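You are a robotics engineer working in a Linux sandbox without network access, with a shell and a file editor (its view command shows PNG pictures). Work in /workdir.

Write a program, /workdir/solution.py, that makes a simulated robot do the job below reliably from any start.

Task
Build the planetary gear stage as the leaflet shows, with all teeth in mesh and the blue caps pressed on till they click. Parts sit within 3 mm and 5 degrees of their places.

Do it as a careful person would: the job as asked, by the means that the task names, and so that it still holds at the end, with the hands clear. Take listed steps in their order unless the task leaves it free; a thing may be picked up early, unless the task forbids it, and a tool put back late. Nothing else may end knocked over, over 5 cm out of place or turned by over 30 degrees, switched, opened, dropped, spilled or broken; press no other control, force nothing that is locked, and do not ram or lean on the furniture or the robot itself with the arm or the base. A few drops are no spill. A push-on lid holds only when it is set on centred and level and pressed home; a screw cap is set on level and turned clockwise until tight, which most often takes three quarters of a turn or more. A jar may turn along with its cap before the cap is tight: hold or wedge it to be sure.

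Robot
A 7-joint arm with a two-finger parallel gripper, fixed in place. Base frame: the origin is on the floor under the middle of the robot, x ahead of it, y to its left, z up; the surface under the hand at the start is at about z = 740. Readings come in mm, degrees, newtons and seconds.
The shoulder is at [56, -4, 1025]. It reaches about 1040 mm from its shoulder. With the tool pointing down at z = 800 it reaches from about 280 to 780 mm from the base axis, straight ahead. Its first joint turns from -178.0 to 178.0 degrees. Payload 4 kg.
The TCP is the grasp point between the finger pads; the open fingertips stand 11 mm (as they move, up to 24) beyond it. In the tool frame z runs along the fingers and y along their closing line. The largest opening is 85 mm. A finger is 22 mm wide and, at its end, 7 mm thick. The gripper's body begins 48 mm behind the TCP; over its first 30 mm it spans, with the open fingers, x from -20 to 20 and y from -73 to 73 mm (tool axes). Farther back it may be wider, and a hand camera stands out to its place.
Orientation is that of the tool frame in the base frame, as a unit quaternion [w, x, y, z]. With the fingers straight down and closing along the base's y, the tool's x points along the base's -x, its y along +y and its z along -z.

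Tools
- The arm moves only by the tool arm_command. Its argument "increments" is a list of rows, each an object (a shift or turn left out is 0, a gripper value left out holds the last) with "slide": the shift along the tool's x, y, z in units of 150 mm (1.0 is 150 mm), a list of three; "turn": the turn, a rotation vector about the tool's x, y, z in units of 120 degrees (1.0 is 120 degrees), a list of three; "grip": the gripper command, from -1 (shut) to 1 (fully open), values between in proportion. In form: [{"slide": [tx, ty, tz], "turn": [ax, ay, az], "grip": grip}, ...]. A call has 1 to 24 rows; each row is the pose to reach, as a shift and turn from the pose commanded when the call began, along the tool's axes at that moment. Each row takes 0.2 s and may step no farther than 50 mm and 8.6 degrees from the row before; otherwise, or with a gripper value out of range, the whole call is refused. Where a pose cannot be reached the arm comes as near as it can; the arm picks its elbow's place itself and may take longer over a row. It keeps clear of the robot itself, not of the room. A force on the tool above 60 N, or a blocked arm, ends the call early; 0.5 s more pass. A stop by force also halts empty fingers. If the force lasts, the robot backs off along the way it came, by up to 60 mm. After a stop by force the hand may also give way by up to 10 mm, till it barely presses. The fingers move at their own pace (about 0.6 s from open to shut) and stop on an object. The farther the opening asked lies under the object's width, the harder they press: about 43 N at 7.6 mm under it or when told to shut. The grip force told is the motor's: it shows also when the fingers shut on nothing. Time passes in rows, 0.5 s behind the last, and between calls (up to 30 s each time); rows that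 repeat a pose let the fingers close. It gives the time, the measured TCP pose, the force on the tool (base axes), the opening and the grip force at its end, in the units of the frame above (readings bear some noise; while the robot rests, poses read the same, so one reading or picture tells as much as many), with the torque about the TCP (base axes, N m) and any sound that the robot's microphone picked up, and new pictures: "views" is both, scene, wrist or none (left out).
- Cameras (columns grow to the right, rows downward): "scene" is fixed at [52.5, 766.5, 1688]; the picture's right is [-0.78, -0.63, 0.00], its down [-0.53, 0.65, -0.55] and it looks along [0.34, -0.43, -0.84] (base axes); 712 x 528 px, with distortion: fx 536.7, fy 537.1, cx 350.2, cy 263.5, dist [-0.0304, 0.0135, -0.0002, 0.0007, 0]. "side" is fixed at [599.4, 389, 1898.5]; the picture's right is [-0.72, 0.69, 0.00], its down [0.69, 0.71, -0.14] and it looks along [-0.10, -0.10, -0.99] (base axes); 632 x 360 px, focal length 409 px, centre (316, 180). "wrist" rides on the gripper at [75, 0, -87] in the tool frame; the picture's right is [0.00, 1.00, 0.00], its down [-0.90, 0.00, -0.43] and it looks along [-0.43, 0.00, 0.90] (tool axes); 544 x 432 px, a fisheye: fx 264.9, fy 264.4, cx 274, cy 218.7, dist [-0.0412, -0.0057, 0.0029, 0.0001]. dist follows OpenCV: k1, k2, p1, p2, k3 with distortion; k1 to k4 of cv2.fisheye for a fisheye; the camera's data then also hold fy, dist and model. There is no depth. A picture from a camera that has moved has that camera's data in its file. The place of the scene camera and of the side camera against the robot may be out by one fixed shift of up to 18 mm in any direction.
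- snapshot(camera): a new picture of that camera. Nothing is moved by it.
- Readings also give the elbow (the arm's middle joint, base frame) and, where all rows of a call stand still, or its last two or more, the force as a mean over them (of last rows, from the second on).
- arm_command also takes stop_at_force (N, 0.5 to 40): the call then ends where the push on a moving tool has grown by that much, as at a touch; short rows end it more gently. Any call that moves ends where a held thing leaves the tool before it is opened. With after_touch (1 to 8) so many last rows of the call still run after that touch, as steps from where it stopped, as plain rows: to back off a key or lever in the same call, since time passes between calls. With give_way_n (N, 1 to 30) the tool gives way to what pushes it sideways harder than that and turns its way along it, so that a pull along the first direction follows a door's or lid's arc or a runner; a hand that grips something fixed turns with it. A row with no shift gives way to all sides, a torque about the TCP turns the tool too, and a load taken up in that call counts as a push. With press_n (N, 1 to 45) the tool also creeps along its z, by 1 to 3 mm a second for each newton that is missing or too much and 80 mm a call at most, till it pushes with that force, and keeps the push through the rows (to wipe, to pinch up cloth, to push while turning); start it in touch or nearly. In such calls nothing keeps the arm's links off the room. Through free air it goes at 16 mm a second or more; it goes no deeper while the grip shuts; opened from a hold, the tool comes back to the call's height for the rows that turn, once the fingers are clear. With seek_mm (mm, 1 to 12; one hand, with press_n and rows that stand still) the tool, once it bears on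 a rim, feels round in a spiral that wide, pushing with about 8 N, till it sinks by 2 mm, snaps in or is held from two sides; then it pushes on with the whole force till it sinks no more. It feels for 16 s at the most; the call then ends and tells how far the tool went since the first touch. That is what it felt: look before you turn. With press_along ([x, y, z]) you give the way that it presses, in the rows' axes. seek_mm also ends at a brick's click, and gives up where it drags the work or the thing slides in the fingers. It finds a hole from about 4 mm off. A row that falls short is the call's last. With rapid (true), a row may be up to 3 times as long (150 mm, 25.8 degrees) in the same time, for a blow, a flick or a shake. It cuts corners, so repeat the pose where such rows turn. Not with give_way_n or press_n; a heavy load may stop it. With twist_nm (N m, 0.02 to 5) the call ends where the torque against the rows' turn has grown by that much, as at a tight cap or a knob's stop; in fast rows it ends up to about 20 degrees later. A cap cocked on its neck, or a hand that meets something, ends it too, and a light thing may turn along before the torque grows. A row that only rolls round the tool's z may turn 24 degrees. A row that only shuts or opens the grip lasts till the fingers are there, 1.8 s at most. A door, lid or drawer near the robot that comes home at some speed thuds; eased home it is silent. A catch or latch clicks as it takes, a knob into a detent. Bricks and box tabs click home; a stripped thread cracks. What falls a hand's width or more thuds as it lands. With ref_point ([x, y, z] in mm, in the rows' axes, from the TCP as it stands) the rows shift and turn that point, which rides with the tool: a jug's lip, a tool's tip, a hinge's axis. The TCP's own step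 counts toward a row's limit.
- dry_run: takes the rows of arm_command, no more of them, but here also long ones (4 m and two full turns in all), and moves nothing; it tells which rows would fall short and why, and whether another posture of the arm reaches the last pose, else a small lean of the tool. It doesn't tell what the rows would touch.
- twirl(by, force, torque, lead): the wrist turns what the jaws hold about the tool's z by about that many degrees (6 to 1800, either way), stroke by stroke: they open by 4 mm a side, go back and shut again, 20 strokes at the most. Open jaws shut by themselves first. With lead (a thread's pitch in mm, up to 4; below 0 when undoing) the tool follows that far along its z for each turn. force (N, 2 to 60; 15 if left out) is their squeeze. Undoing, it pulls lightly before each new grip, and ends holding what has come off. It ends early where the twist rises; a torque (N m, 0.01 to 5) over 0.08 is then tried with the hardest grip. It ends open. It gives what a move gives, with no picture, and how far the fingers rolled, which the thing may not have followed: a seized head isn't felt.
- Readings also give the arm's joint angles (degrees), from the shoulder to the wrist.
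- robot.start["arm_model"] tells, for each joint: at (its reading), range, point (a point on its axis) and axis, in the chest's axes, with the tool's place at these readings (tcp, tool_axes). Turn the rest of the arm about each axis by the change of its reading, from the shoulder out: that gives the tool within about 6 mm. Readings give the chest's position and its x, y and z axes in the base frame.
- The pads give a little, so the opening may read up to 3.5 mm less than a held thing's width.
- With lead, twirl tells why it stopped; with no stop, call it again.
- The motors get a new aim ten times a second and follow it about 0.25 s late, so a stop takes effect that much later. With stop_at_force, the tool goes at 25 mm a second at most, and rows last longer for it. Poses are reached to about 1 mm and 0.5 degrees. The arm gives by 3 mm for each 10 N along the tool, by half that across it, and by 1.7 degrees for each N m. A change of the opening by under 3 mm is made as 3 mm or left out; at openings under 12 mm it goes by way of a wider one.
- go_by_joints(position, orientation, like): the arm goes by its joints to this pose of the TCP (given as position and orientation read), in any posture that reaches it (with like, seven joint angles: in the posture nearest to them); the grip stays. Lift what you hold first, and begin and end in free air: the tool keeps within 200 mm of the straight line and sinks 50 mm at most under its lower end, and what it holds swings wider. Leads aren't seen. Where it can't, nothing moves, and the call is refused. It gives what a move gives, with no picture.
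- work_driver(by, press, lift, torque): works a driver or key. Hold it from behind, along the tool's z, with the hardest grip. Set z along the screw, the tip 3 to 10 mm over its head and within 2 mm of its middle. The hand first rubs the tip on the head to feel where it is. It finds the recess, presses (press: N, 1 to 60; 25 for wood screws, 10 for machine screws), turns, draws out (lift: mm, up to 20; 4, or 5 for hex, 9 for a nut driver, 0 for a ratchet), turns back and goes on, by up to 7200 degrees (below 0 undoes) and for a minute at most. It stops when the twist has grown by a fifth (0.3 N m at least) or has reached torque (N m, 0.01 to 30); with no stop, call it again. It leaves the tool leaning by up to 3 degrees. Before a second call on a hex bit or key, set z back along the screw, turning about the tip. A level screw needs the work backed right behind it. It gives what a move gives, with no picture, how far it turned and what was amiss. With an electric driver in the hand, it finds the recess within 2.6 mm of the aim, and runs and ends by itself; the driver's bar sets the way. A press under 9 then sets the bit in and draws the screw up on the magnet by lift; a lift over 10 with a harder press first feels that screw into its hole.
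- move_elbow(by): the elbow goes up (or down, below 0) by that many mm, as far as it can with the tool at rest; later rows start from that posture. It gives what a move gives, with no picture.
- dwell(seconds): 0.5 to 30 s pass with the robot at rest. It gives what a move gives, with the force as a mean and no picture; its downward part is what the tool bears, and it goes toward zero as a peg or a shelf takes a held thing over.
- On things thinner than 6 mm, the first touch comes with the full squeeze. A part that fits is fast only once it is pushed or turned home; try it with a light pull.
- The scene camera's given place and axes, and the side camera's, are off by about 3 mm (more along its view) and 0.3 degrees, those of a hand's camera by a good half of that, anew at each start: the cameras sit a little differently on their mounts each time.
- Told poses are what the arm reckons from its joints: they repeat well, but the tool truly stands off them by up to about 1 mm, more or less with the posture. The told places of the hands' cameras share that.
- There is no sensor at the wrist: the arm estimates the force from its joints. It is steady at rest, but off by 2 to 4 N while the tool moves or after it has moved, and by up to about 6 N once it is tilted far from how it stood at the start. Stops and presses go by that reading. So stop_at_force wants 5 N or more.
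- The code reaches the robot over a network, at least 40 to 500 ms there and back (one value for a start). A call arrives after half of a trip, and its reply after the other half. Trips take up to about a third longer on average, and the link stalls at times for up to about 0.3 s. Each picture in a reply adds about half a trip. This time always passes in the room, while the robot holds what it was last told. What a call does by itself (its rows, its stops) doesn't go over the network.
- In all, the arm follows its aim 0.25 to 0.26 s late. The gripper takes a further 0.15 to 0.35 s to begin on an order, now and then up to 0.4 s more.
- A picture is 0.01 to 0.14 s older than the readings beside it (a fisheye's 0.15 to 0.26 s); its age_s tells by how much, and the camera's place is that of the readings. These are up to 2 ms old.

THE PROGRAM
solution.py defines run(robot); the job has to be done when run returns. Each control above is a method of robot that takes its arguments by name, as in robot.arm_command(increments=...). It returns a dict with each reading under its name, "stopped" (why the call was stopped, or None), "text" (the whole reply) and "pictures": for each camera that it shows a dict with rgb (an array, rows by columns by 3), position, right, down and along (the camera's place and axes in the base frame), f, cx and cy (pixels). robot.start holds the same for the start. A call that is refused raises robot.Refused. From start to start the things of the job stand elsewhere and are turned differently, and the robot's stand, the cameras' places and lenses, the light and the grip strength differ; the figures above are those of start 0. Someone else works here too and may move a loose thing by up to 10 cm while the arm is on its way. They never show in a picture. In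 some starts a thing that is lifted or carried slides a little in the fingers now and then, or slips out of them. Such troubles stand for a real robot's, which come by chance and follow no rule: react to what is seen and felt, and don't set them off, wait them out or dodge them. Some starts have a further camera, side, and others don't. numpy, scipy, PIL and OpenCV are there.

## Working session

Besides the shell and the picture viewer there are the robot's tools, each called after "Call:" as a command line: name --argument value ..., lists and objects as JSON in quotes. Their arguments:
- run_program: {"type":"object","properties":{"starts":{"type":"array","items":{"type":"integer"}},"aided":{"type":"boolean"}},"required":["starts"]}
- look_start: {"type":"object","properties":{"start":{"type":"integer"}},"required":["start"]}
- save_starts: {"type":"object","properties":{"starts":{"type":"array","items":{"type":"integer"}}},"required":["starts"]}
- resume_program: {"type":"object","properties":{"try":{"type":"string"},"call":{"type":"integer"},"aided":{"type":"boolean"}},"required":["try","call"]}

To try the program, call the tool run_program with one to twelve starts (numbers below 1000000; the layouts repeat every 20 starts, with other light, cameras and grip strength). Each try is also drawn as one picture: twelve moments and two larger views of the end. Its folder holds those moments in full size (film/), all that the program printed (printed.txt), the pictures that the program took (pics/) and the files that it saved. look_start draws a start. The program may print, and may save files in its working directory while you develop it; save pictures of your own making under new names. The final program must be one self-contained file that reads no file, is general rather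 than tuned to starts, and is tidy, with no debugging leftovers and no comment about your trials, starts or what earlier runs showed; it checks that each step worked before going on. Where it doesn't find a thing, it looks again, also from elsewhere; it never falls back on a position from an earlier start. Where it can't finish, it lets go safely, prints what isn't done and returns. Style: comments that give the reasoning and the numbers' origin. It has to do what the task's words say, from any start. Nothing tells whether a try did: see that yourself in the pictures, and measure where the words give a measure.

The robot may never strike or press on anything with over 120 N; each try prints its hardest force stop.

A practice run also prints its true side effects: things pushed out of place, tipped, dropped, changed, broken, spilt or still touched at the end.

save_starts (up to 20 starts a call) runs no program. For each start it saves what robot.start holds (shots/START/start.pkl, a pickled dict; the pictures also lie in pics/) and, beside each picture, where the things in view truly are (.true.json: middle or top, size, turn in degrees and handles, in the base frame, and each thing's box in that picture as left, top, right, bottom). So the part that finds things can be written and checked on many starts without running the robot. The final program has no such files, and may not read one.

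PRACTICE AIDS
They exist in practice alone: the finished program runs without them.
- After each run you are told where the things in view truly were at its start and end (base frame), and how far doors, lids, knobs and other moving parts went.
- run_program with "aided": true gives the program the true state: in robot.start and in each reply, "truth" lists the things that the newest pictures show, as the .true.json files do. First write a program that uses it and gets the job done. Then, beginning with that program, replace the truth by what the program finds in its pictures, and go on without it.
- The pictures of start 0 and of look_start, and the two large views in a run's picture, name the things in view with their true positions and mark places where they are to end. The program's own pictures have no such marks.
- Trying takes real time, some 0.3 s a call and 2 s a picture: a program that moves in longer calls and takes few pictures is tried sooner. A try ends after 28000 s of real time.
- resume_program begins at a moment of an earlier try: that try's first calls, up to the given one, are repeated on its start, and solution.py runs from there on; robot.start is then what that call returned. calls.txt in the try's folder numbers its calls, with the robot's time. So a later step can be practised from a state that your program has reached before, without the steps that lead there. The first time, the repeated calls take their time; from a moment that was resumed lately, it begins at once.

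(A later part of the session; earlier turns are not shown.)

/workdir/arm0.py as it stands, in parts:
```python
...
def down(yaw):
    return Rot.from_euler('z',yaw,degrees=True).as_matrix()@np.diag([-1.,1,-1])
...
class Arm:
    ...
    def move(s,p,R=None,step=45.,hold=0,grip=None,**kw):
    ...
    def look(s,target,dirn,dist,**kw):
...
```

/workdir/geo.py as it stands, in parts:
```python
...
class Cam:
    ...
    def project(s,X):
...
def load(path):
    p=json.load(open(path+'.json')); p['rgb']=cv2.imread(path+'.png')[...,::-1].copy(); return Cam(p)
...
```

View /workdir/v/a.png

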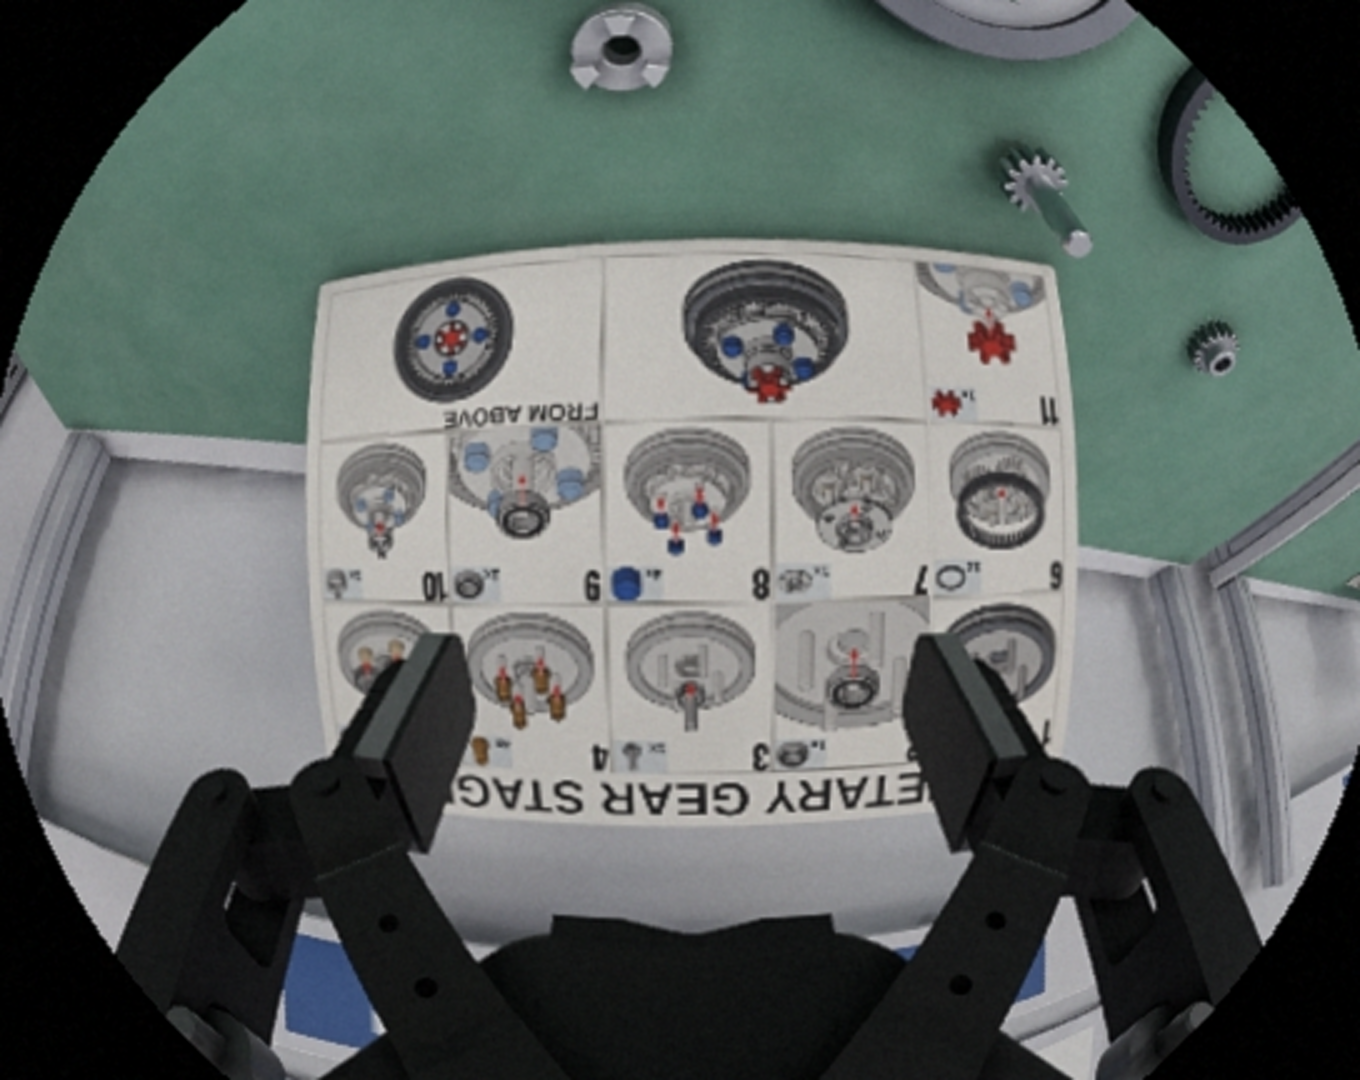

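View /workdir/v/b.png

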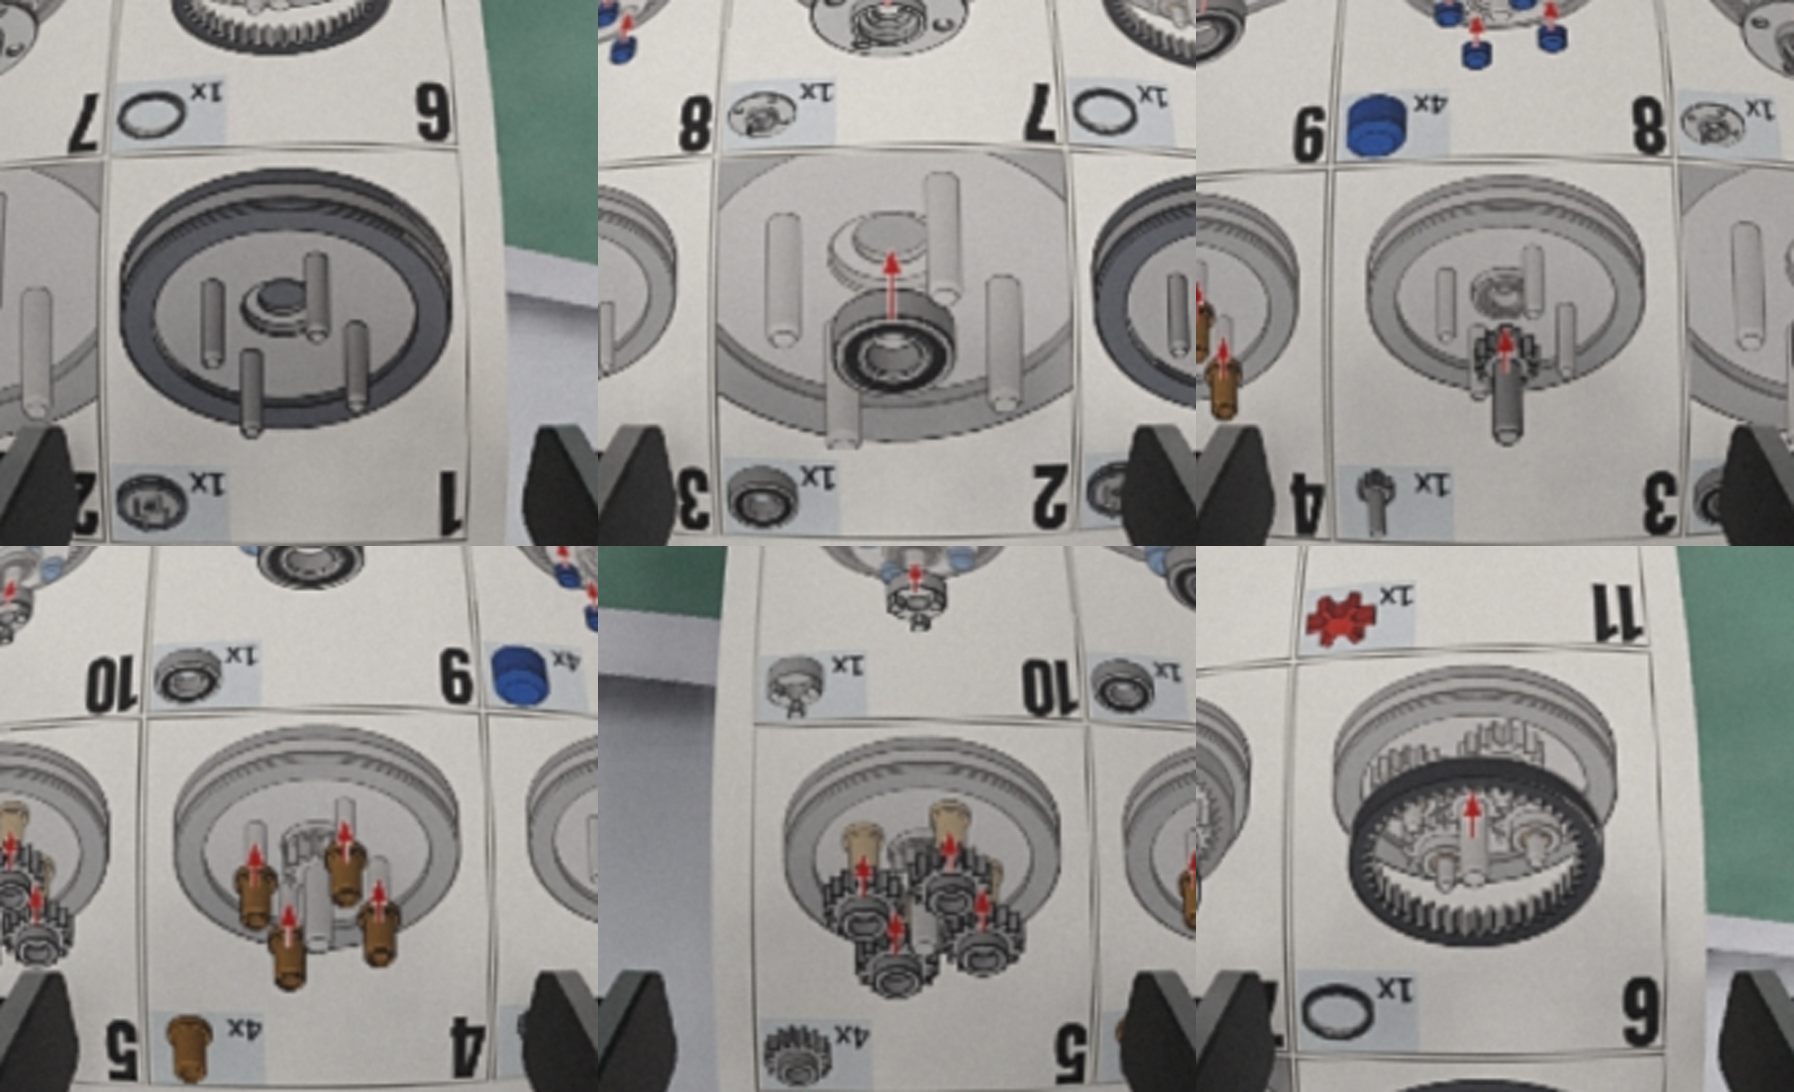

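View /workdir/v/c.png

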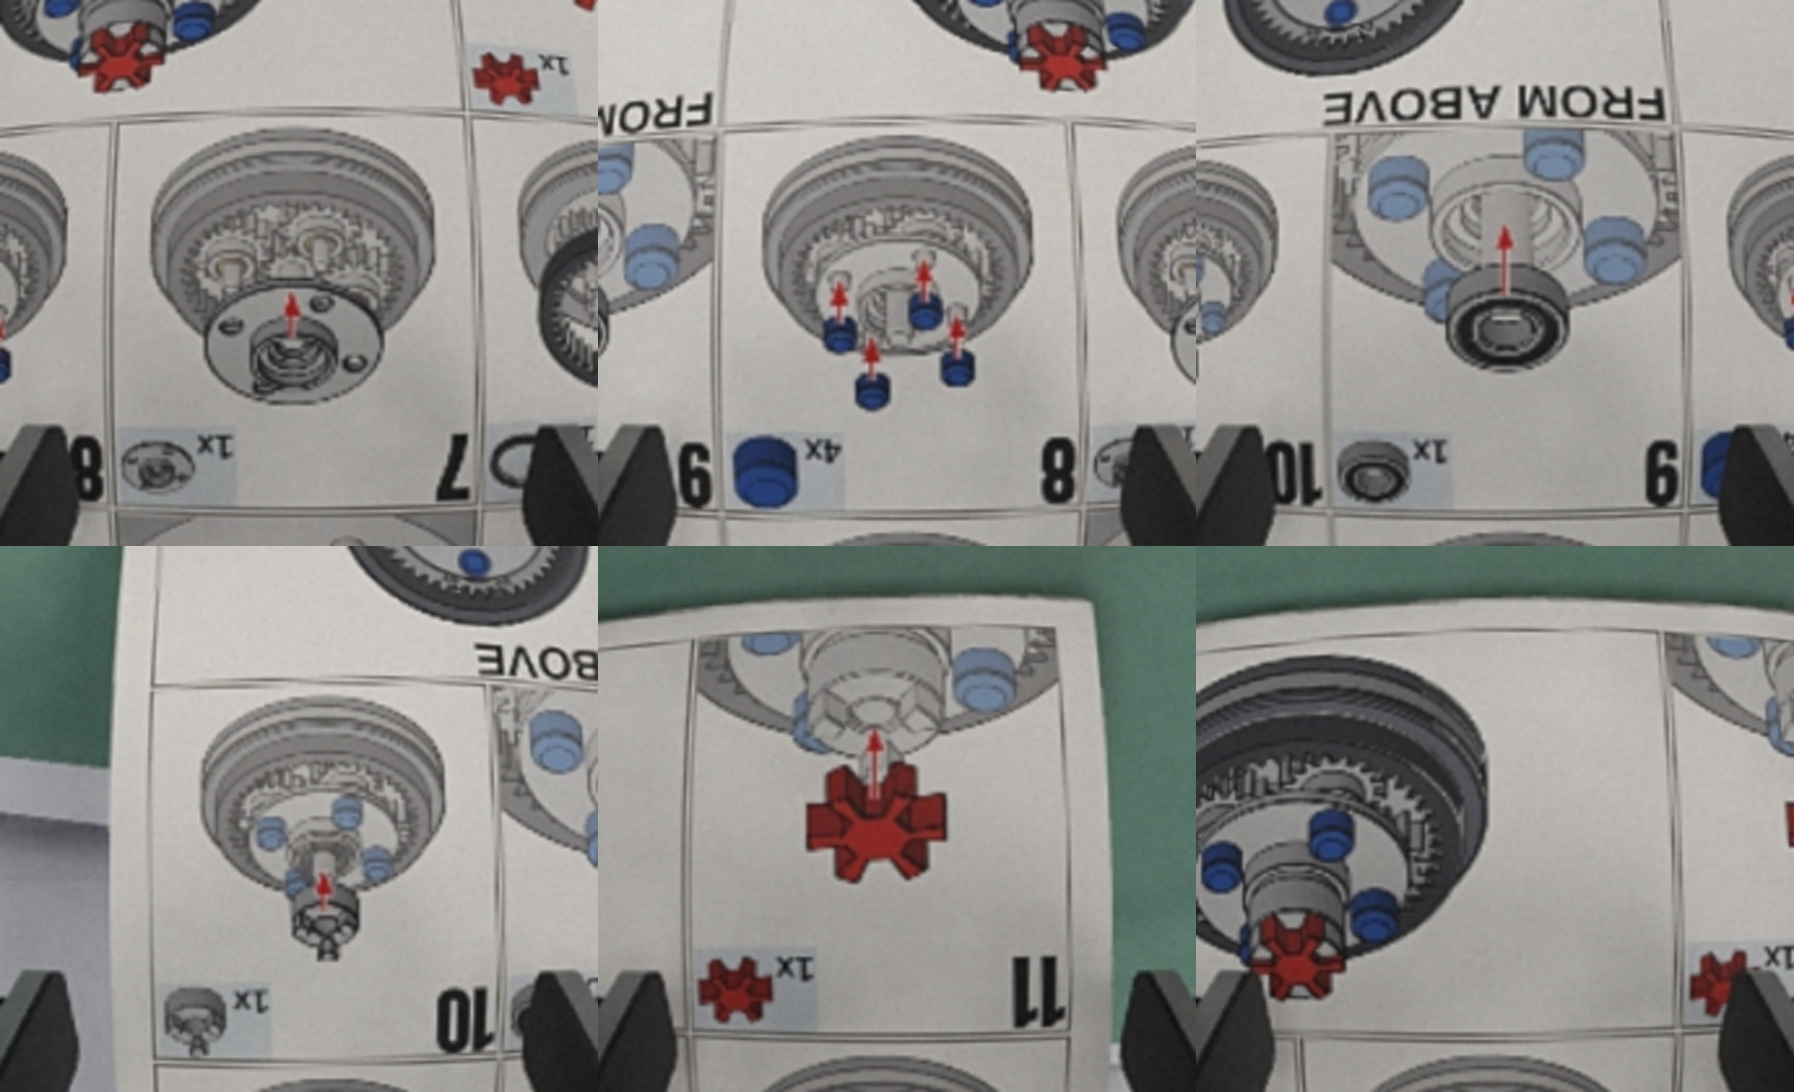

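View /workdir/v/d.png

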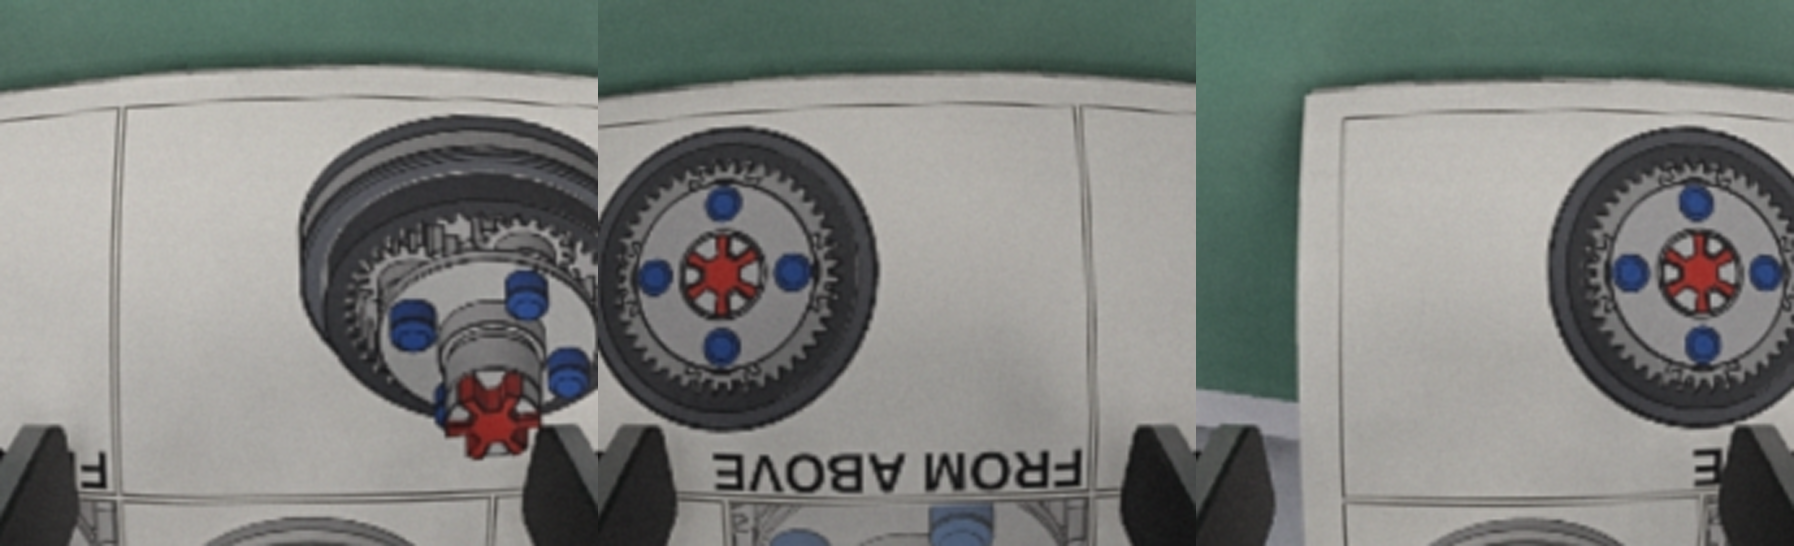

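```bash
cd /workdir; cat > t1.py <<'EOF'
def run(robot):
    a=Arm(robot); out={}
    def shot(name,r):
        out[name]=dict(r['pictures']['wrist'],tcp=r['position'],q=r['orientation']); print(name,r['stopped'],r['position'],r['clock'],r['joint angles'])
    items=[('carrier',510,282,780,190),('ring',537,481,750,150),('planet',393,491,755,140),('plate',355,367,750,140),('bush',400,221,760,140),('cap',456,70,745,135),('bearing',395,72,745,135),('star',332,18,748,135),('block',565,128,755,140),('hub',632,164,760,140),('sun',631,360,790,150)]
    for n,x,y,z,d in items:
        az=np.arctan2(y,x); h=np.array([np.cos(az),np.sin(az),0])
        a.move([a.p[0],a.p[1],max(a.p[2],880)])
        a.look([x,y,z+80],h*0.02+[0,0,-1],d)
        shot(n+'_top',a.look([x,y,z],h*0.02+[0,0,-1],d,views='wrist'))
        shot(n+'_45',a.look([x,y,z],h+[0,0,-1],d+10,views='wrist'))
        if n in('carrier','sun','hub','bush','cap','planet','plate','bearing'):
            a.look([x,y,z+20],h+[0,0,-0.55],d+25)
            shot(n+'_25',a.look([x,y,z+(0 if n in('carrier','sun') else 20)],h+[0,0,-0.55],d+25,views='wrist'))
    pickle.dump(out,open('close.pkl','wb'))
EOF
cat geo.py arm0.py t1.py > solution.py
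```

```text
(no output)
```

Call:
run_program --starts '[0]' --aided true

```text
start 0: the program ran to its end; ended at 124 s after 60 calls; force stops 0; side effects: none; picture: runs/003_start0/film.png
truly, at the start (base frame, mm): planet carrier middle [510.0, 282.0, 773.0], turned -91.0 degrees; sealed bearing middle [395.0, 72.0, 745.0], turned -26.0 degrees; sealed bearing middle [319.0, -100.0, 745.0], turned 21.0 degrees; sun gear middle [631.0, 360.0, 778.0], turned -118.0 degrees; bronze planet bush middle [531.0, -163.0, 755.0], turned 169.0 degrees; planet gear middle [429.0, 651.0, 752.0], turned -130.0 degrees; bronze planet bush middle [444.0, -76.0, 755.0], turned 174.0 degrees; planet gear middle [393.0, 491.0, 752.0], turned 35.0 degrees; bronze planet bush middle [400.0, 221.0, 755.0], turned 124.0 degrees; planet gear middle [674.0, 586.0, 752.0], turned 125.0 degrees; bronze planet bush middle [385.0, 270.0, 755.0], turned 151.0 degrees; planet gear middle [444.0, 789.0, 752.0], turned -64.0 degrees; ring gear middle [537.0, 481.0, 748.0], turned -73.0 degrees; carrier plate middle [355.0, 367.0, 749.0], turned -18.0 degrees; coupling hub middle [632.0, 164.0, 754.0], turned -168.0 degrees; red coupling star middle [332.0, 18.0, 746.0], turned -100.0 degrees
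truly, at the end (base frame, mm): planet carrier middle [510.0, 282.0, 773.0], turned -91.0 degrees; sealed bearing middle [395.0, 72.0, 745.0], turned -26.0 degrees; sealed bearing middle [319.0, -100.0, 745.0], turned 21.0 degrees; sun gear middle [631.0, 360.0, 778.0], turned -118.0 degrees; bronze planet bush middle [531.0, -163.0, 755.0], turned 169.0 degrees; planet gear middle [429.0, 651.0, 752.0], turned -130.0 degrees; bronze planet bush middle [444.0, -76.0, 755.0], turned 174.0 degrees; planet gear middle [393.0, 491.0, 752.0], turned 35.0 degrees; bronze planet bush middle [400.0, 221.0, 755.0], turned 124.0 degrees; planet gear middle [674.0, 586.0, 752.0], turned 125.0 degrees; bronze planet bush middle [385.0, 270.0, 755.0], turned 151.0 degrees; planet gear middle [444.0, 789.0, 752.0], turned -64.0 degrees; ring gear middle [537.0, 481.0, 748.0], turned -73.0 degrees; carrier plate middle [355.0, 367.0, 749.0], turned -18.0 degrees; coupling hub middle [632.0, 164.0, 754.0], turned -168.0 degrees; red coupling star middle [332.0, 18.0, 746.0], turned -100.0 degrees
None [473.9, 261.7, 864.5] 9.4 [-3.6, 39.0, -54.3, 112.8, 63.3, 38.0, 119.8]
carrier_25 None [442.9, 245.3, 856.3] 13.4 [-1.8, 35.4, -49.9, 135.5, 122.2, 34.5, 58.4]
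ring_top None [534.9, 449.1, 871.3] 20.2 [42.0, 77.5, -47.2, 5.3, 46.2, 111.0, 173.3]
ring_45 None [526.3, 472.2, 806.6] 23.1 [19.8, 62.5, -54.6, 78.5, 67.4, 51.6, 133.0]
planet_top None [428.7, 507.7, 864.2] 28.1 [53.5, 79.9, -52.5, 1.4, 51.2, 117.1, 175.0]
planet_45 None [389.4, 485.9, 803.6] 31.4 [24.5, 58.4, -58.2, 96.5, 77.4, 49.3, 116.4]
planet_25 None [371.9, 464.7, 827.4] 35.0 [21.5, 52.3, -56.3, 117.5, 112.9, 43.1, 78.4]
plate_top None [376.3, 388.0, 779.6] 41.0 [28.5, 73.0, -57.9, 61.6, 45.2, 92.7, 147.6]
plate_45 None [350.2, 362.4, 799.1] 43.7 [18.4, 45.4, -50.2, 120.9, 86.2, 35.2, 95.3]
plate_25 None [332.2, 343.6, 822.2] 47.3 [14.7, 48.8, -59.5, 139.6, 124.7, 53.1, 56.0]
bush_top None [426.0, 234.5, 789.2] 53.9 [4.7, 67.0, -57.7, 79.1, 42.5, 85.0, 142.5]
bush_45 None [394.4, 218.3, 809.8] 56.7 [-1.5, 38.7, -50.4, 131.9, 91.7, 31.4, 86.2]
bush_25 None [378.8, 209.4, 824.1] 59.5 [-6.0, 42.9, -60.7, 144.8, 119.4, 46.8, 56.9]
cap_top None [485.1, 73.7, 769.7] 65.7 [-17.7, 68.9, -57.8, 80.3, 45.1, 83.9, 143.5]
cap_45 None [453.5, 69.2, 790.1] 68.6 [-26.5, 44.2, -52.4, 132.8, 99.8, 34.6, 83.3]
cap_25 None [438.3, 67.7, 808.3] 72.2 [-36.4, 72.0, -86.3, 145.0, 112.7, 79.5, 74.6]
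bearing_top None [424.3, 78.1, 769.3] 77.8 [-25.2, 80.8, -80.7, 93.8, 61.0, 93.9, 124.2]
bearing_45 None [391.7, 71.2, 790.4] 80.4 [-35.3, 71.1, -87.1, 143.4, 100.7, 76.1, 78.9]
bearing_25 None [390.1, 70.8, 794.3] 82.8 [-35.0, 69.3, -86.3, 145.0, 102.2, 75.0, 76.3]
star_top None [361.7, 18.8, 772.2] 88.3 [-38.1, 78.7, -80.9, 108.2, 59.8, 88.8, 117.2]
star_45 None [337.5, 18.7, 790.4] 90.5 [-44.6, 64.6, -86.1, 145.2, 88.8, 68.5, 81.9]
block_top None [593.9, 134.4, 784.5] 96.7 [-3.3, 81.7, -72.7, 43.7, 60.9, 106.3, 153.6]
block_45 None [558.8, 126.8, 804.6] 99.3 [-27.2, 66.1, -76.1, 110.9, 91.1, 62.6, 107.6]
hub_top None [652.5, 167.6, 845.3] 104.6 [13.6, 81.3, -67.2, 6.0, 64.4, 117.0, 174.4]
hub_45 None [625.9, 162.3, 809.0] 107.7 [-19.9, 66.0, -71.0, 95.4, 84.0, 60.0, 120.0]
hub_25 None [599.7, 156.0, 832.4] 111.1 [-25.3, 61.7, -70.5, 116.8, 111.7, 54.1, 90.3]
sun_top None [639.9, 320.0, 898.8] 117.1 [29.4, 76.6, -65.5, 1.2, 66.3, 112.4, 175.6]
sun_45 None [619.2, 352.2, 846.1] 119.9 [2.6, 65.1, -68.5, 77.9, 74.9, 62.4, 132.7]
sun_25 None [594.2, 339.3, 846.6] 123.3 [-2.7, 58.8, -63.2, 102.9, 102.5, 46.5, 99.7]
```

```bash
cd /workdir; cp runs/003_start0/close.pkl .; cat > sheet.py <<'EOF'
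from geo import *
import sys
D=pickle.load(open('close.pkl','rb'))
P={'carrier':(510,282,775),'ring':(537,481,750),'planet':(393,491,755),'plate':(355,367,750),'bush':(400,221,757),'cap':(456,70,745),'bearing':(395,72,745),'star':(332,18,748),'block':(565,128,755),'hub':(632,164,757),'sun':(631,360,780)}
def crop(k,half,size=450):
    c=Cam(D[k]); X=np.array(P[k.split('_')[0]],float); uv=c.project(X); s=half*265/np.linalg.norm(X-c.p)
    M=np.array([[2*s/size,0,uv[0]-s],[0,2*s/size,uv[1]-s]])
    im=cv2.warpAffine(c.rgb[...,::-1],M,(size,size),flags=cv2.INTER_CUBIC|cv2.WARP_INVERSE_MAP)[::-1,::-1].copy()
    cv2.putText(im,k,(5,20),0,0.6,(0,255,255),1); return im
if __name__=='__main__':
    cv2.imwrite('v/a.png',np.vstack([np.hstack([crop(k,90,560) for k in ['carrier_top','carrier_45','carrier_25']]),np.hstack([crop(k,h,560) for k,h in [('ring_top',75),('ring_45',75),('block_45',50)]])]))
    cv2.imwrite('v/b.png',np.vstack([np.hstack([crop(n+s,h,400) for s in ['_top','_45','_25']]) for n,h in [('planet',30),('plate',52),('sun',48),('hub',30)]]))
    cv2.imwrite('v/c.png',np.vstack([np.hstack([crop(n+s if n+s in D else 'block_top',h,330) for s in ['_top','_45','_25']]) for n,h in [('bush',24),('cap',18),('bearing',24),('star',30)]]))
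EOF
python3 sheet.py
```

```text
(no output)
```

View /workdir/v/a.png

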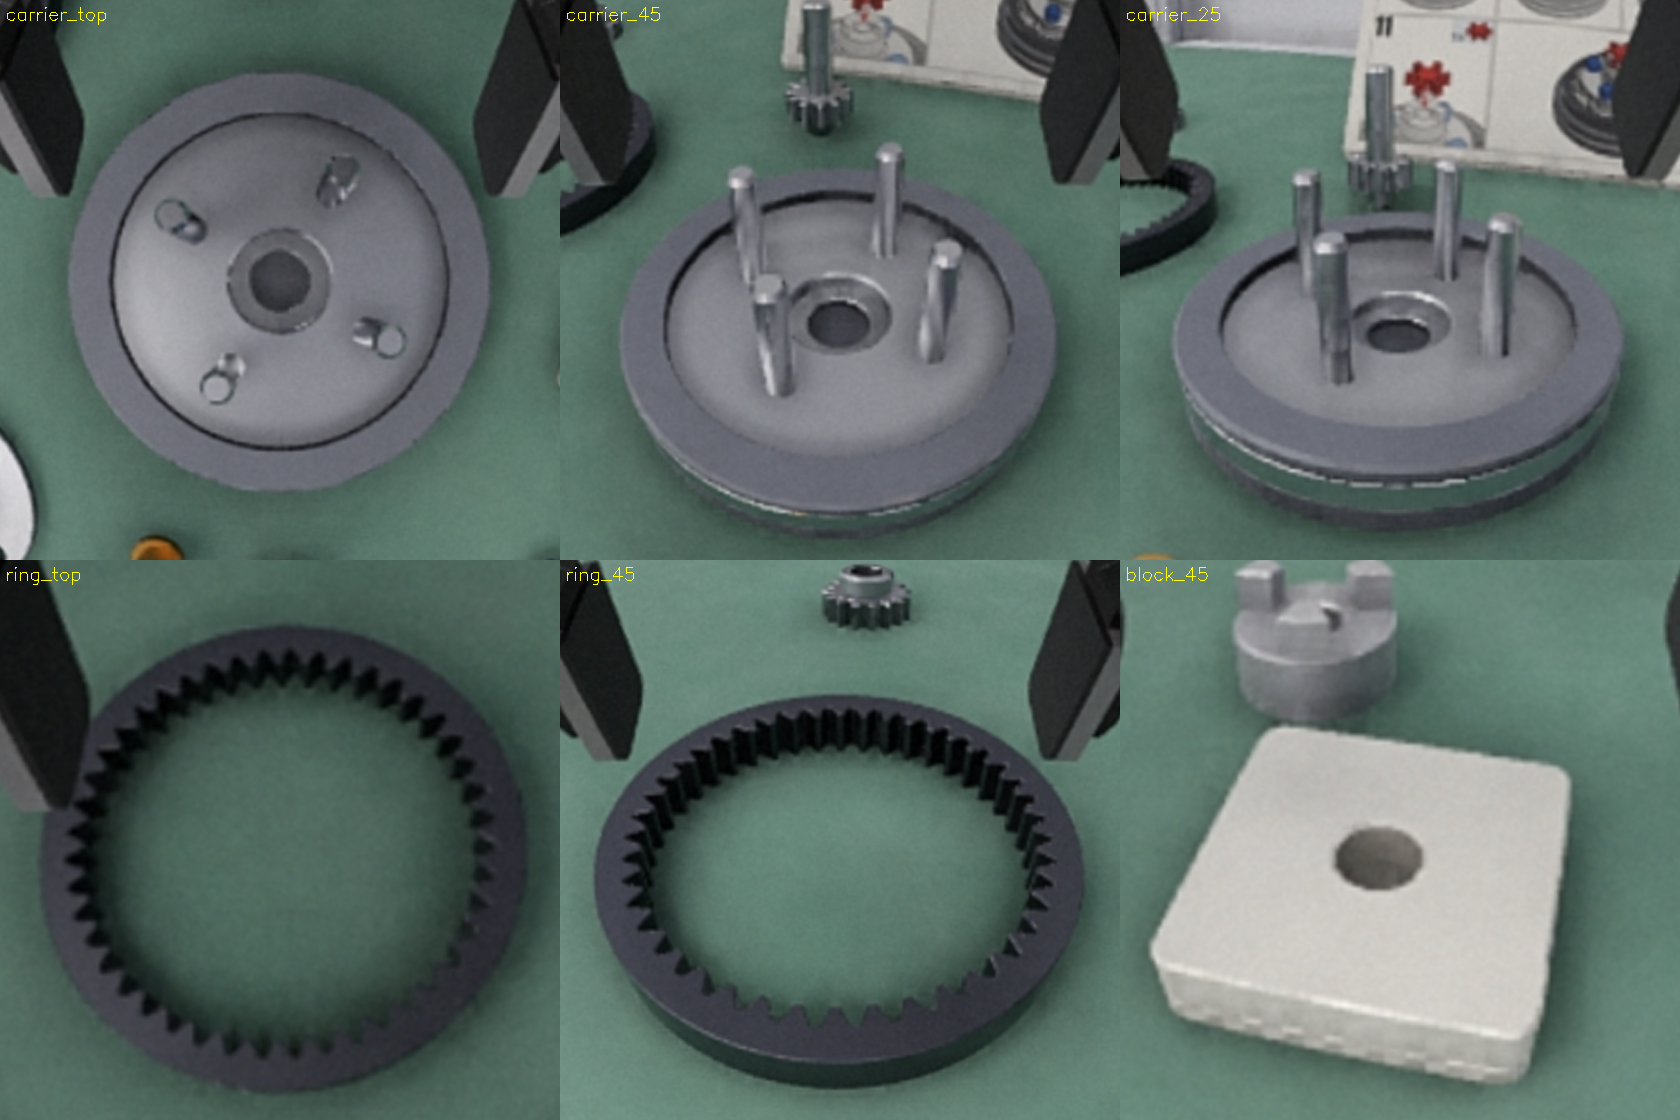

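View /workdir/v/b.png

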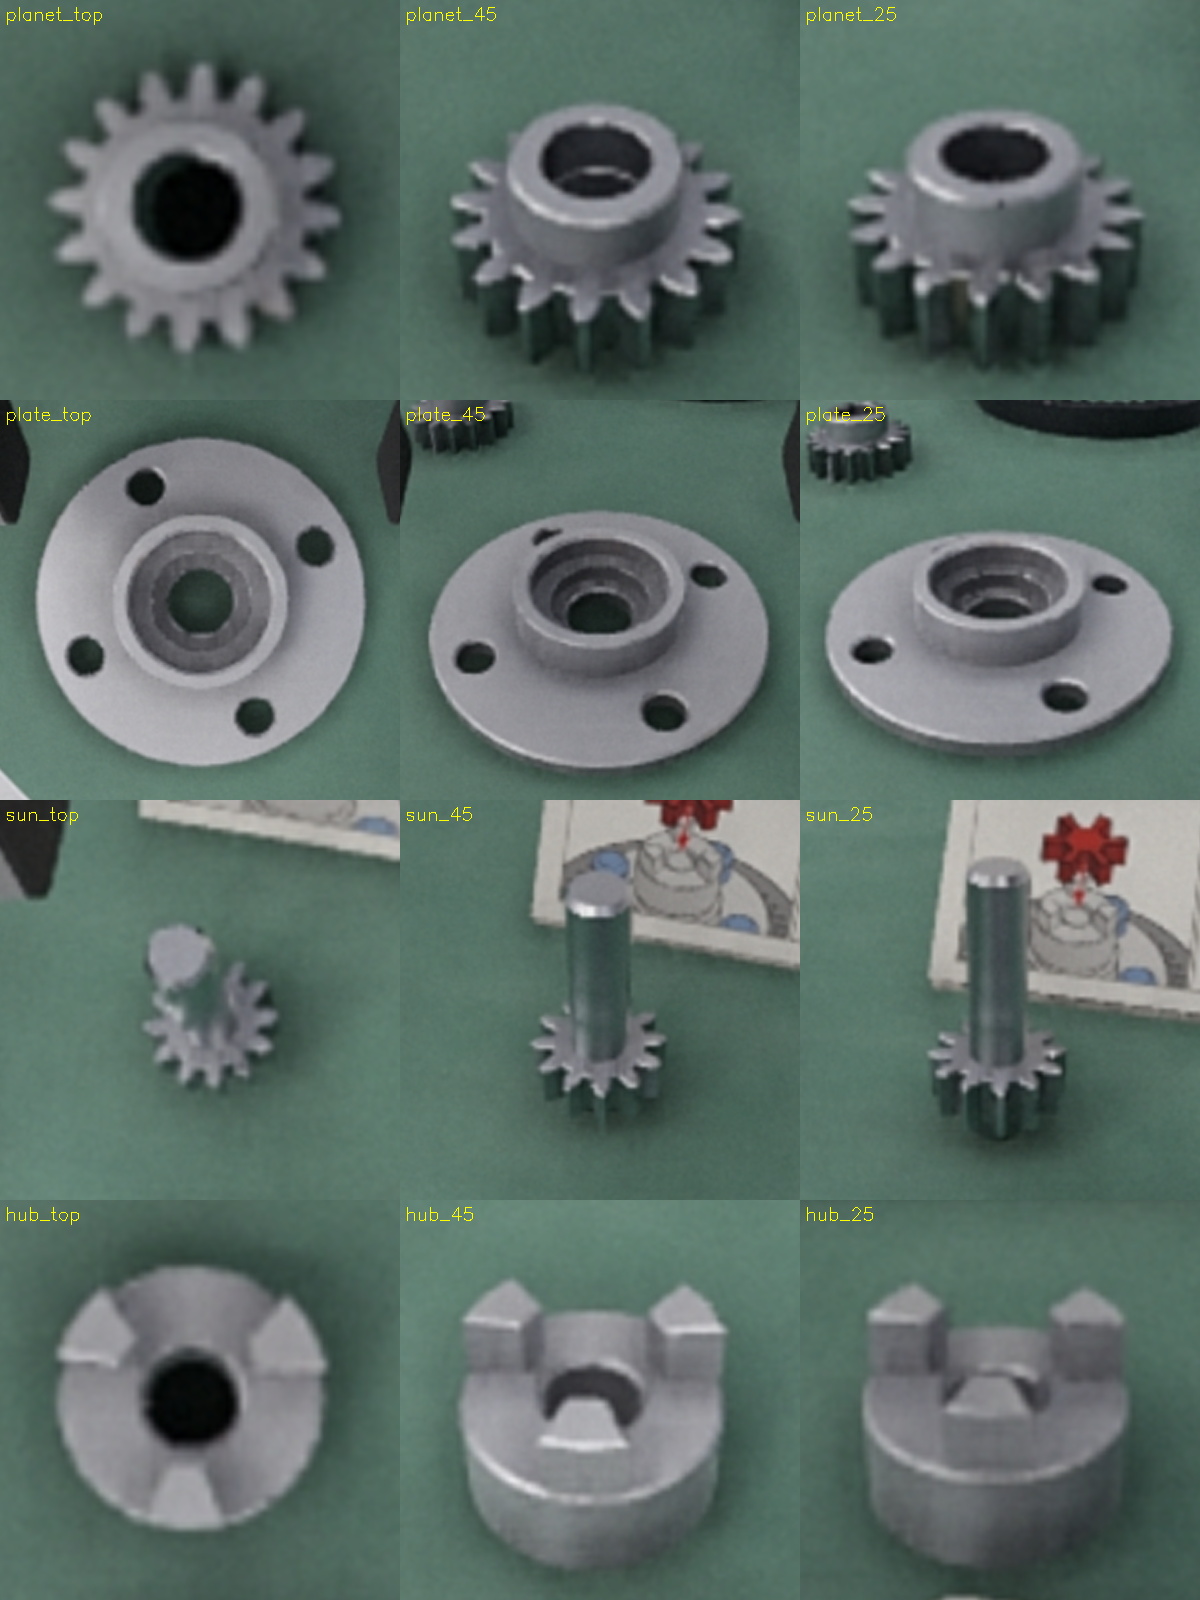

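View /workdir/v/c.png

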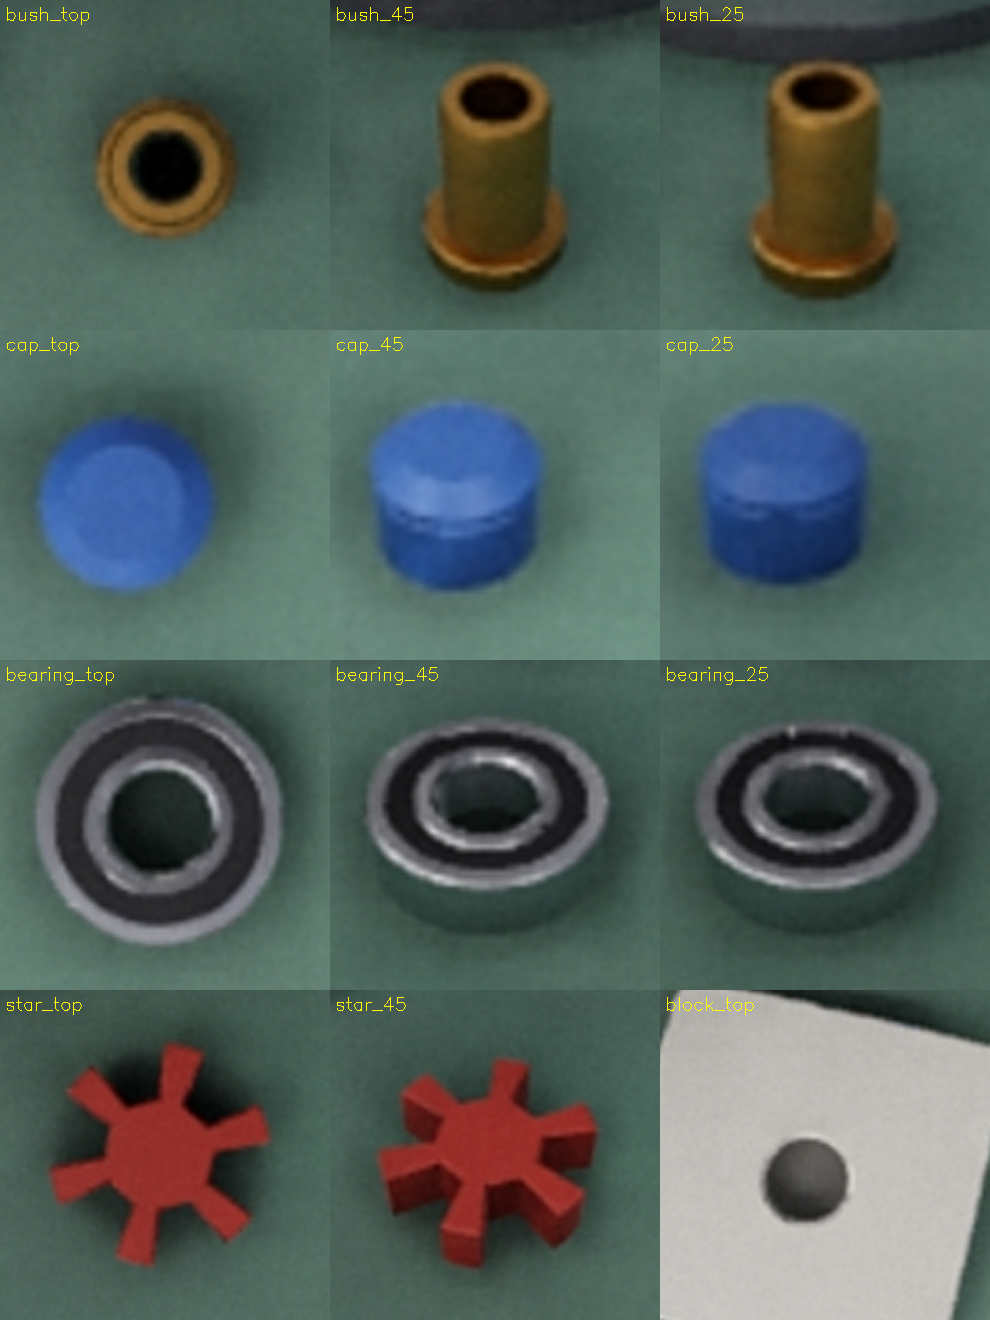

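```bash
cd /workdir; cat > meas.py <<'EOF'
from geo import *
from scipy.optimize import least_squares
from scipy.ndimage import map_coordinates
D=pickle.load(open('close.pkl','rb'))
def ortho(c,x,y,z,half,res):
    g=np.arange(-half,half+1e-6,res); X,Y=np.meshgrid(g,g)
    uv=c.project(np.stack([x+X,y-Y,np.full_like(X,z)],-1)).astype(np.float32)
    return cv2.remap(np.ascontiguousarray(c.rgb[...,::-1]),uv[...,0],uv[...,1],cv2.INTER_CUBIC)
def overlay(c,X,half,curves,size=600,gain=1.3):
    uv=c.project(X); s=half*265/np.linalg.norm(X-c.p); k=2*s/size
    M=np.array([[k,0,uv[0]-s],[0,k,uv[1]-s]])
    im=cv2.warpAffine(np.ascontiguousarray(c.rgb[...,::-1]),M,(size,size),flags=cv2.INTER_CUBIC|cv2.WARP_INVERSE_MAP)
    im=np.clip(im*gain,0,255).astype(np.uint8)
    for P in curves:
        for q in (c.project(P)-(uv-s))/k:
            cv2.circle(im,(int(round(q[0]*8)),int(round(q[1]*8))),8,(0,0,255),-1,cv2.LINE_AA,3)
    return im[::-1,::-1].copy()
def circ(x,y,z,r,n=40):
    t=np.linspace(0,2*np.pi,n,endpoint=False); return np.stack([x+r*np.cos(t),y+r*np.sin(t),np.full(n,z)],-1)
def edges(c,P,Q,w):
    uv=c.project(P); n=c.project(Q)-uv
    t=np.roll(uv,-1,0)-np.roll(uv,1,0); nn=np.stack([t[:,1],-t[:,0]],-1); nn/=np.linalg.norm(nn,axis=1,keepdims=True); nn*=np.sign((nn*n).sum(1))[:,None]
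    s=np.arange(-w,w+.01,.25); pts=uv[:,None]+nn[:,None]*s[None,:,None]
    im=cv2.GaussianBlur(c.rgb.astype(np.float32),(0,0),0.7)
    v=np.stack([map_coordinates(im[...,k],[pts[...,1],pts[...,0]],order=3) for k in range(3)],-1)
    g=np.linalg.norm(np.gradient(v,axis=1),axis=-1); i=g[:,1:-1].argmax(1)+1; k=np.arange(len(P))
    a,b,d=g[k,i-1],g[k,i],g[k,i+1]; off=s[i]+.25*np.clip(.5*(a-d)/np.minimum(a-2*b+d,-1e-6),-1,1)
    return uv+nn*off[:,None],nn,b*((i>1)&(i<len(s)-2))
def fit(keys,x,y,z,r,free='xyzr',w=3,sel=None):
    v=dict(x=x,y=y,z=z,r=r); cams=[Cam(D[k]) for k in keys]
    for it in range(4):
        E=[edges(c,circ(v['x'],v['y'],v['z'],v['r'],90),circ(v['x'],v['y'],v['z'],v['r']+1,90),w if it<2 else 1.5) for c in cams]
        def res(p):
            u=dict(v); u.update(zip(free,p)); P=circ(u['x'],u['y'],u['z'],u['r'],90)
            return np.concatenate([((c.project(P)-e[0])*e[1]).sum(1)*np.sqrt(np.minimum(e[2]/2,1)) for c,e in zip(cams,E)])
        o=least_squares(res,[v[k] for k in free],loss='cauchy',f_scale=.3); v.update(zip(free,o.x))
    return {k:round(float(a),2) for k,a in v.items()},round(float(np.median(abs(o.fun))),2)
if __name__=='__main__':
    K=['carrier_top','carrier_45','carrier_25']
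    for k in K: print(k,fit([k],510,282,766,75,'xyz',5), fit([k],510,282,766,60,'xyz',4))
    print(fit(K,510,282,766,75,w=5)); print(fit(K,510,282,766,60))
    for k in ['plate_top','plate_45','plate_25']: print(k,fit([k],355,367,745,46,'xyz',4))
    print(fit(['plate_top','plate_45','plate_25'],355,367,745,46))
    for k in ['bearing_top','bearing_45','bearing_25']: print(k,fit([k],395,72,751,17.5,'xyz',4))
    for k in ['ring_top','ring_45']: print(k,fit([k],537,481,756,66,'xyz',4))
EOF
python3 meas.py; python3 -c "
import pickle,json
print(json.load(open('runs/003_start0/pics/000_wrist.json')))
from geo import *
D=pickle.load(open('close.pkl','rb'))
for k in list(D)[:6]:
    q=D[k]['q'];R=Rot.from_quat([q[1],q[2],q[3],q[0]]).as_matrix(); c=Cam(D[k]); print(R.T@(c.p-D[k]['tcp']), np.round(c.R@R,4).tolist())
"
```

```text
carrier_top ({'x': 509.73, 'y': 281.94, 'z': 763.29, 'r': 75.0}, 0.21) ({'x': 510.6, 'y': 280.79, 'z': 759.52, 'r': 60.0}, 0.19)
carrier_45 ({'x': 510.23, 'y': 282.89, 'z': 763.08, 'r': 75.0}, 0.19) ({'x': 513.14, 'y': 284.26, 'z': 760.68, 'r': 60.0}, 0.22)
carrier_25 ({'x': 510.19, 'y': 282.67, 'z': 763.77, 'r': 75.0}, 0.18) ({'x': 513.79, 'y': 284.59, 'z': 761.9, 'r': 60.0}, 0.15)
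({'x': 509.58, 'y': 282.19, 'z': 764.23, 'r': 74.63}, 0.25)
({'x': 510.5, 'y': 282.67, 'z': 764.21, 'r': 58.68}, 0.18)
plate_top ({'x': 354.78, 'y': 366.43, 'z': 744.31, 'r': 46.0}, 0.12)
plate_45 ({'x': 354.87, 'y': 367.03, 'z': 744.27, 'r': 46.0}, 0.16)
plate_25 ({'x': 354.9, 'y': 367.22, 'z': 744.36, 'r': 46.0}, 0.19)
({'x': 354.67, 'y': 366.55, 'z': 744.82, 'r': 45.83}, 0.19)
bearing_top ({'x': 395.47, 'y': 72.82, 'z': 749.31, 'r': 17.5}, 0.18)
bearing_45 ({'x': 395.44, 'y': 73.36, 'z': 749.99, 'r': 17.5}, 0.2)
bearing_25 ({'x': 401.38, 'y': 74.79, 'z': 742.57, 'r': 17.5}, 0.2)
ring_top ({'x': 535.63, 'y': 480.03, 'z': 755.63, 'r': 66.0}, 0.13)
ring_45 ({'x': 536.83, 'y': 481.04, 'z': 754.47, 'r': 66.0}, 0.11)
{'position': [385.8, 13.8, 1124.4], 'right': [-0.0, 1.0, -0.0007], 'down': [0.9019, 0.0004, 0.4319], 'along': [0.4319, -0.0006, -0.9019], 'f': 264.9, 'cx': 274.0, 'cy': 218.7, 'fy': 264.4, 'dist': [-0.0412, -0.0057, 0.0029, 0.0001], 'model': 'fisheye', 'age_s': 0.184}
[ 73.93216783  -0.2986014  -88.0034965 ] [[0.0002, 1.0, -0.0001], [-0.9032, 0.0001, -0.4292], [-0.4292, 0.0002, 0.9032]]
[ 7.40344609e+01 -4.72001888e-02 -8.72773531e+01] [[0.0015, 1.0, 0.0009], [-0.9028, 0.0018, -0.43], [-0.43, -0.0001, 0.9028]]
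[ 73.93683911  -0.29012574 -86.53293968] [[0.0016, 1.0, -0.0008], [-0.9024, 0.0011, -0.431], [-0.431, 0.0015, 0.9024]]
[ 74.08944234  -0.22286825 -87.44017877] [[-0.0006, 1.0, 0.0015], [-0.9028, 0.0001, -0.4301], [-0.4301, -0.0016, 0.9028]]
[ 74.10219684  -0.54164443 -87.10442609] [[0.0006, 1.0, -0.0001], [-0.9025, 0.0005, -0.4308], [-0.4308, 0.0004, 0.9025]]
[ 74.27077021  -0.79766831 -87.9815118 ] [[0.0006, 1.0, 0.0003], [-0.9023, 0.0007, -0.4312], [-0.4312, -0.0, 0.9023]]
```

```bash
cd /workdir; cat > t1.py <<'EOF'
def run(robot):
    a=Arm(robot); out=[]
    R=down(45)
    a.move([375,387,900],R); r=a.move([375,387,815],R,hold=2,views='wrist')
    cp=np.zeros(3)
    def rec(r,tag):
        out.append(dict(r['pictures']['wrist'],tcp=r['position'],q=r['orientation'],cmd=cp.copy(),tag=tag,j=r['joint angles'],force=r['force'])); print(tag,cp,r['position'],r['orientation'],r['pictures']['wrist']['position'],r['force'],r['clock'])
    rec(r,'first')
    steps=[[0,0,0],[0,0,0],[.3,0,0],[.3,0,0],[.3,0,0],[1,0,0],[-.3,0,0],[-.3,0,0],[-1,0,0],[0,.5,0],[0,.5,0],[0,-.5,0],[0,-.5,0],[0,5,0],[0,-5,0],[0,0,10],[0,0,10],[0,0,10],[0,0,-30],[20,0,0],[-20,0,0],[0,20,0],[0,-20,0]]
    for s in steps:
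        cp+=s
        r=robot.arm_command(increments=[{'slide':[x/150 for x in s]}]*2,views='wrist'); rec(r,'step')
    r=robot.snapshot(camera='wrist'); print(r.keys()); print(r['text'])
    for g in (0.5,0,-0.3,-0.5,-0.6,-0.7,-0.8,-0.9,-1):
        r=robot.arm_command(increments=[{'grip':g}]*3,views='wrist'); print(g,r['gripper_width'],r['gripper_force'],r['clock']); out.append(dict(r['pictures']['wrist'],tcp=r['position'],q=r['orientation'],tag='grip',w=r['gripper_width']))
    print(r['text'])
    pickle.dump(out,open('noise.pkl','wb'))
EOF
cat geo.py arm0.py t1.py > solution.py
```

```text
(no output)
```

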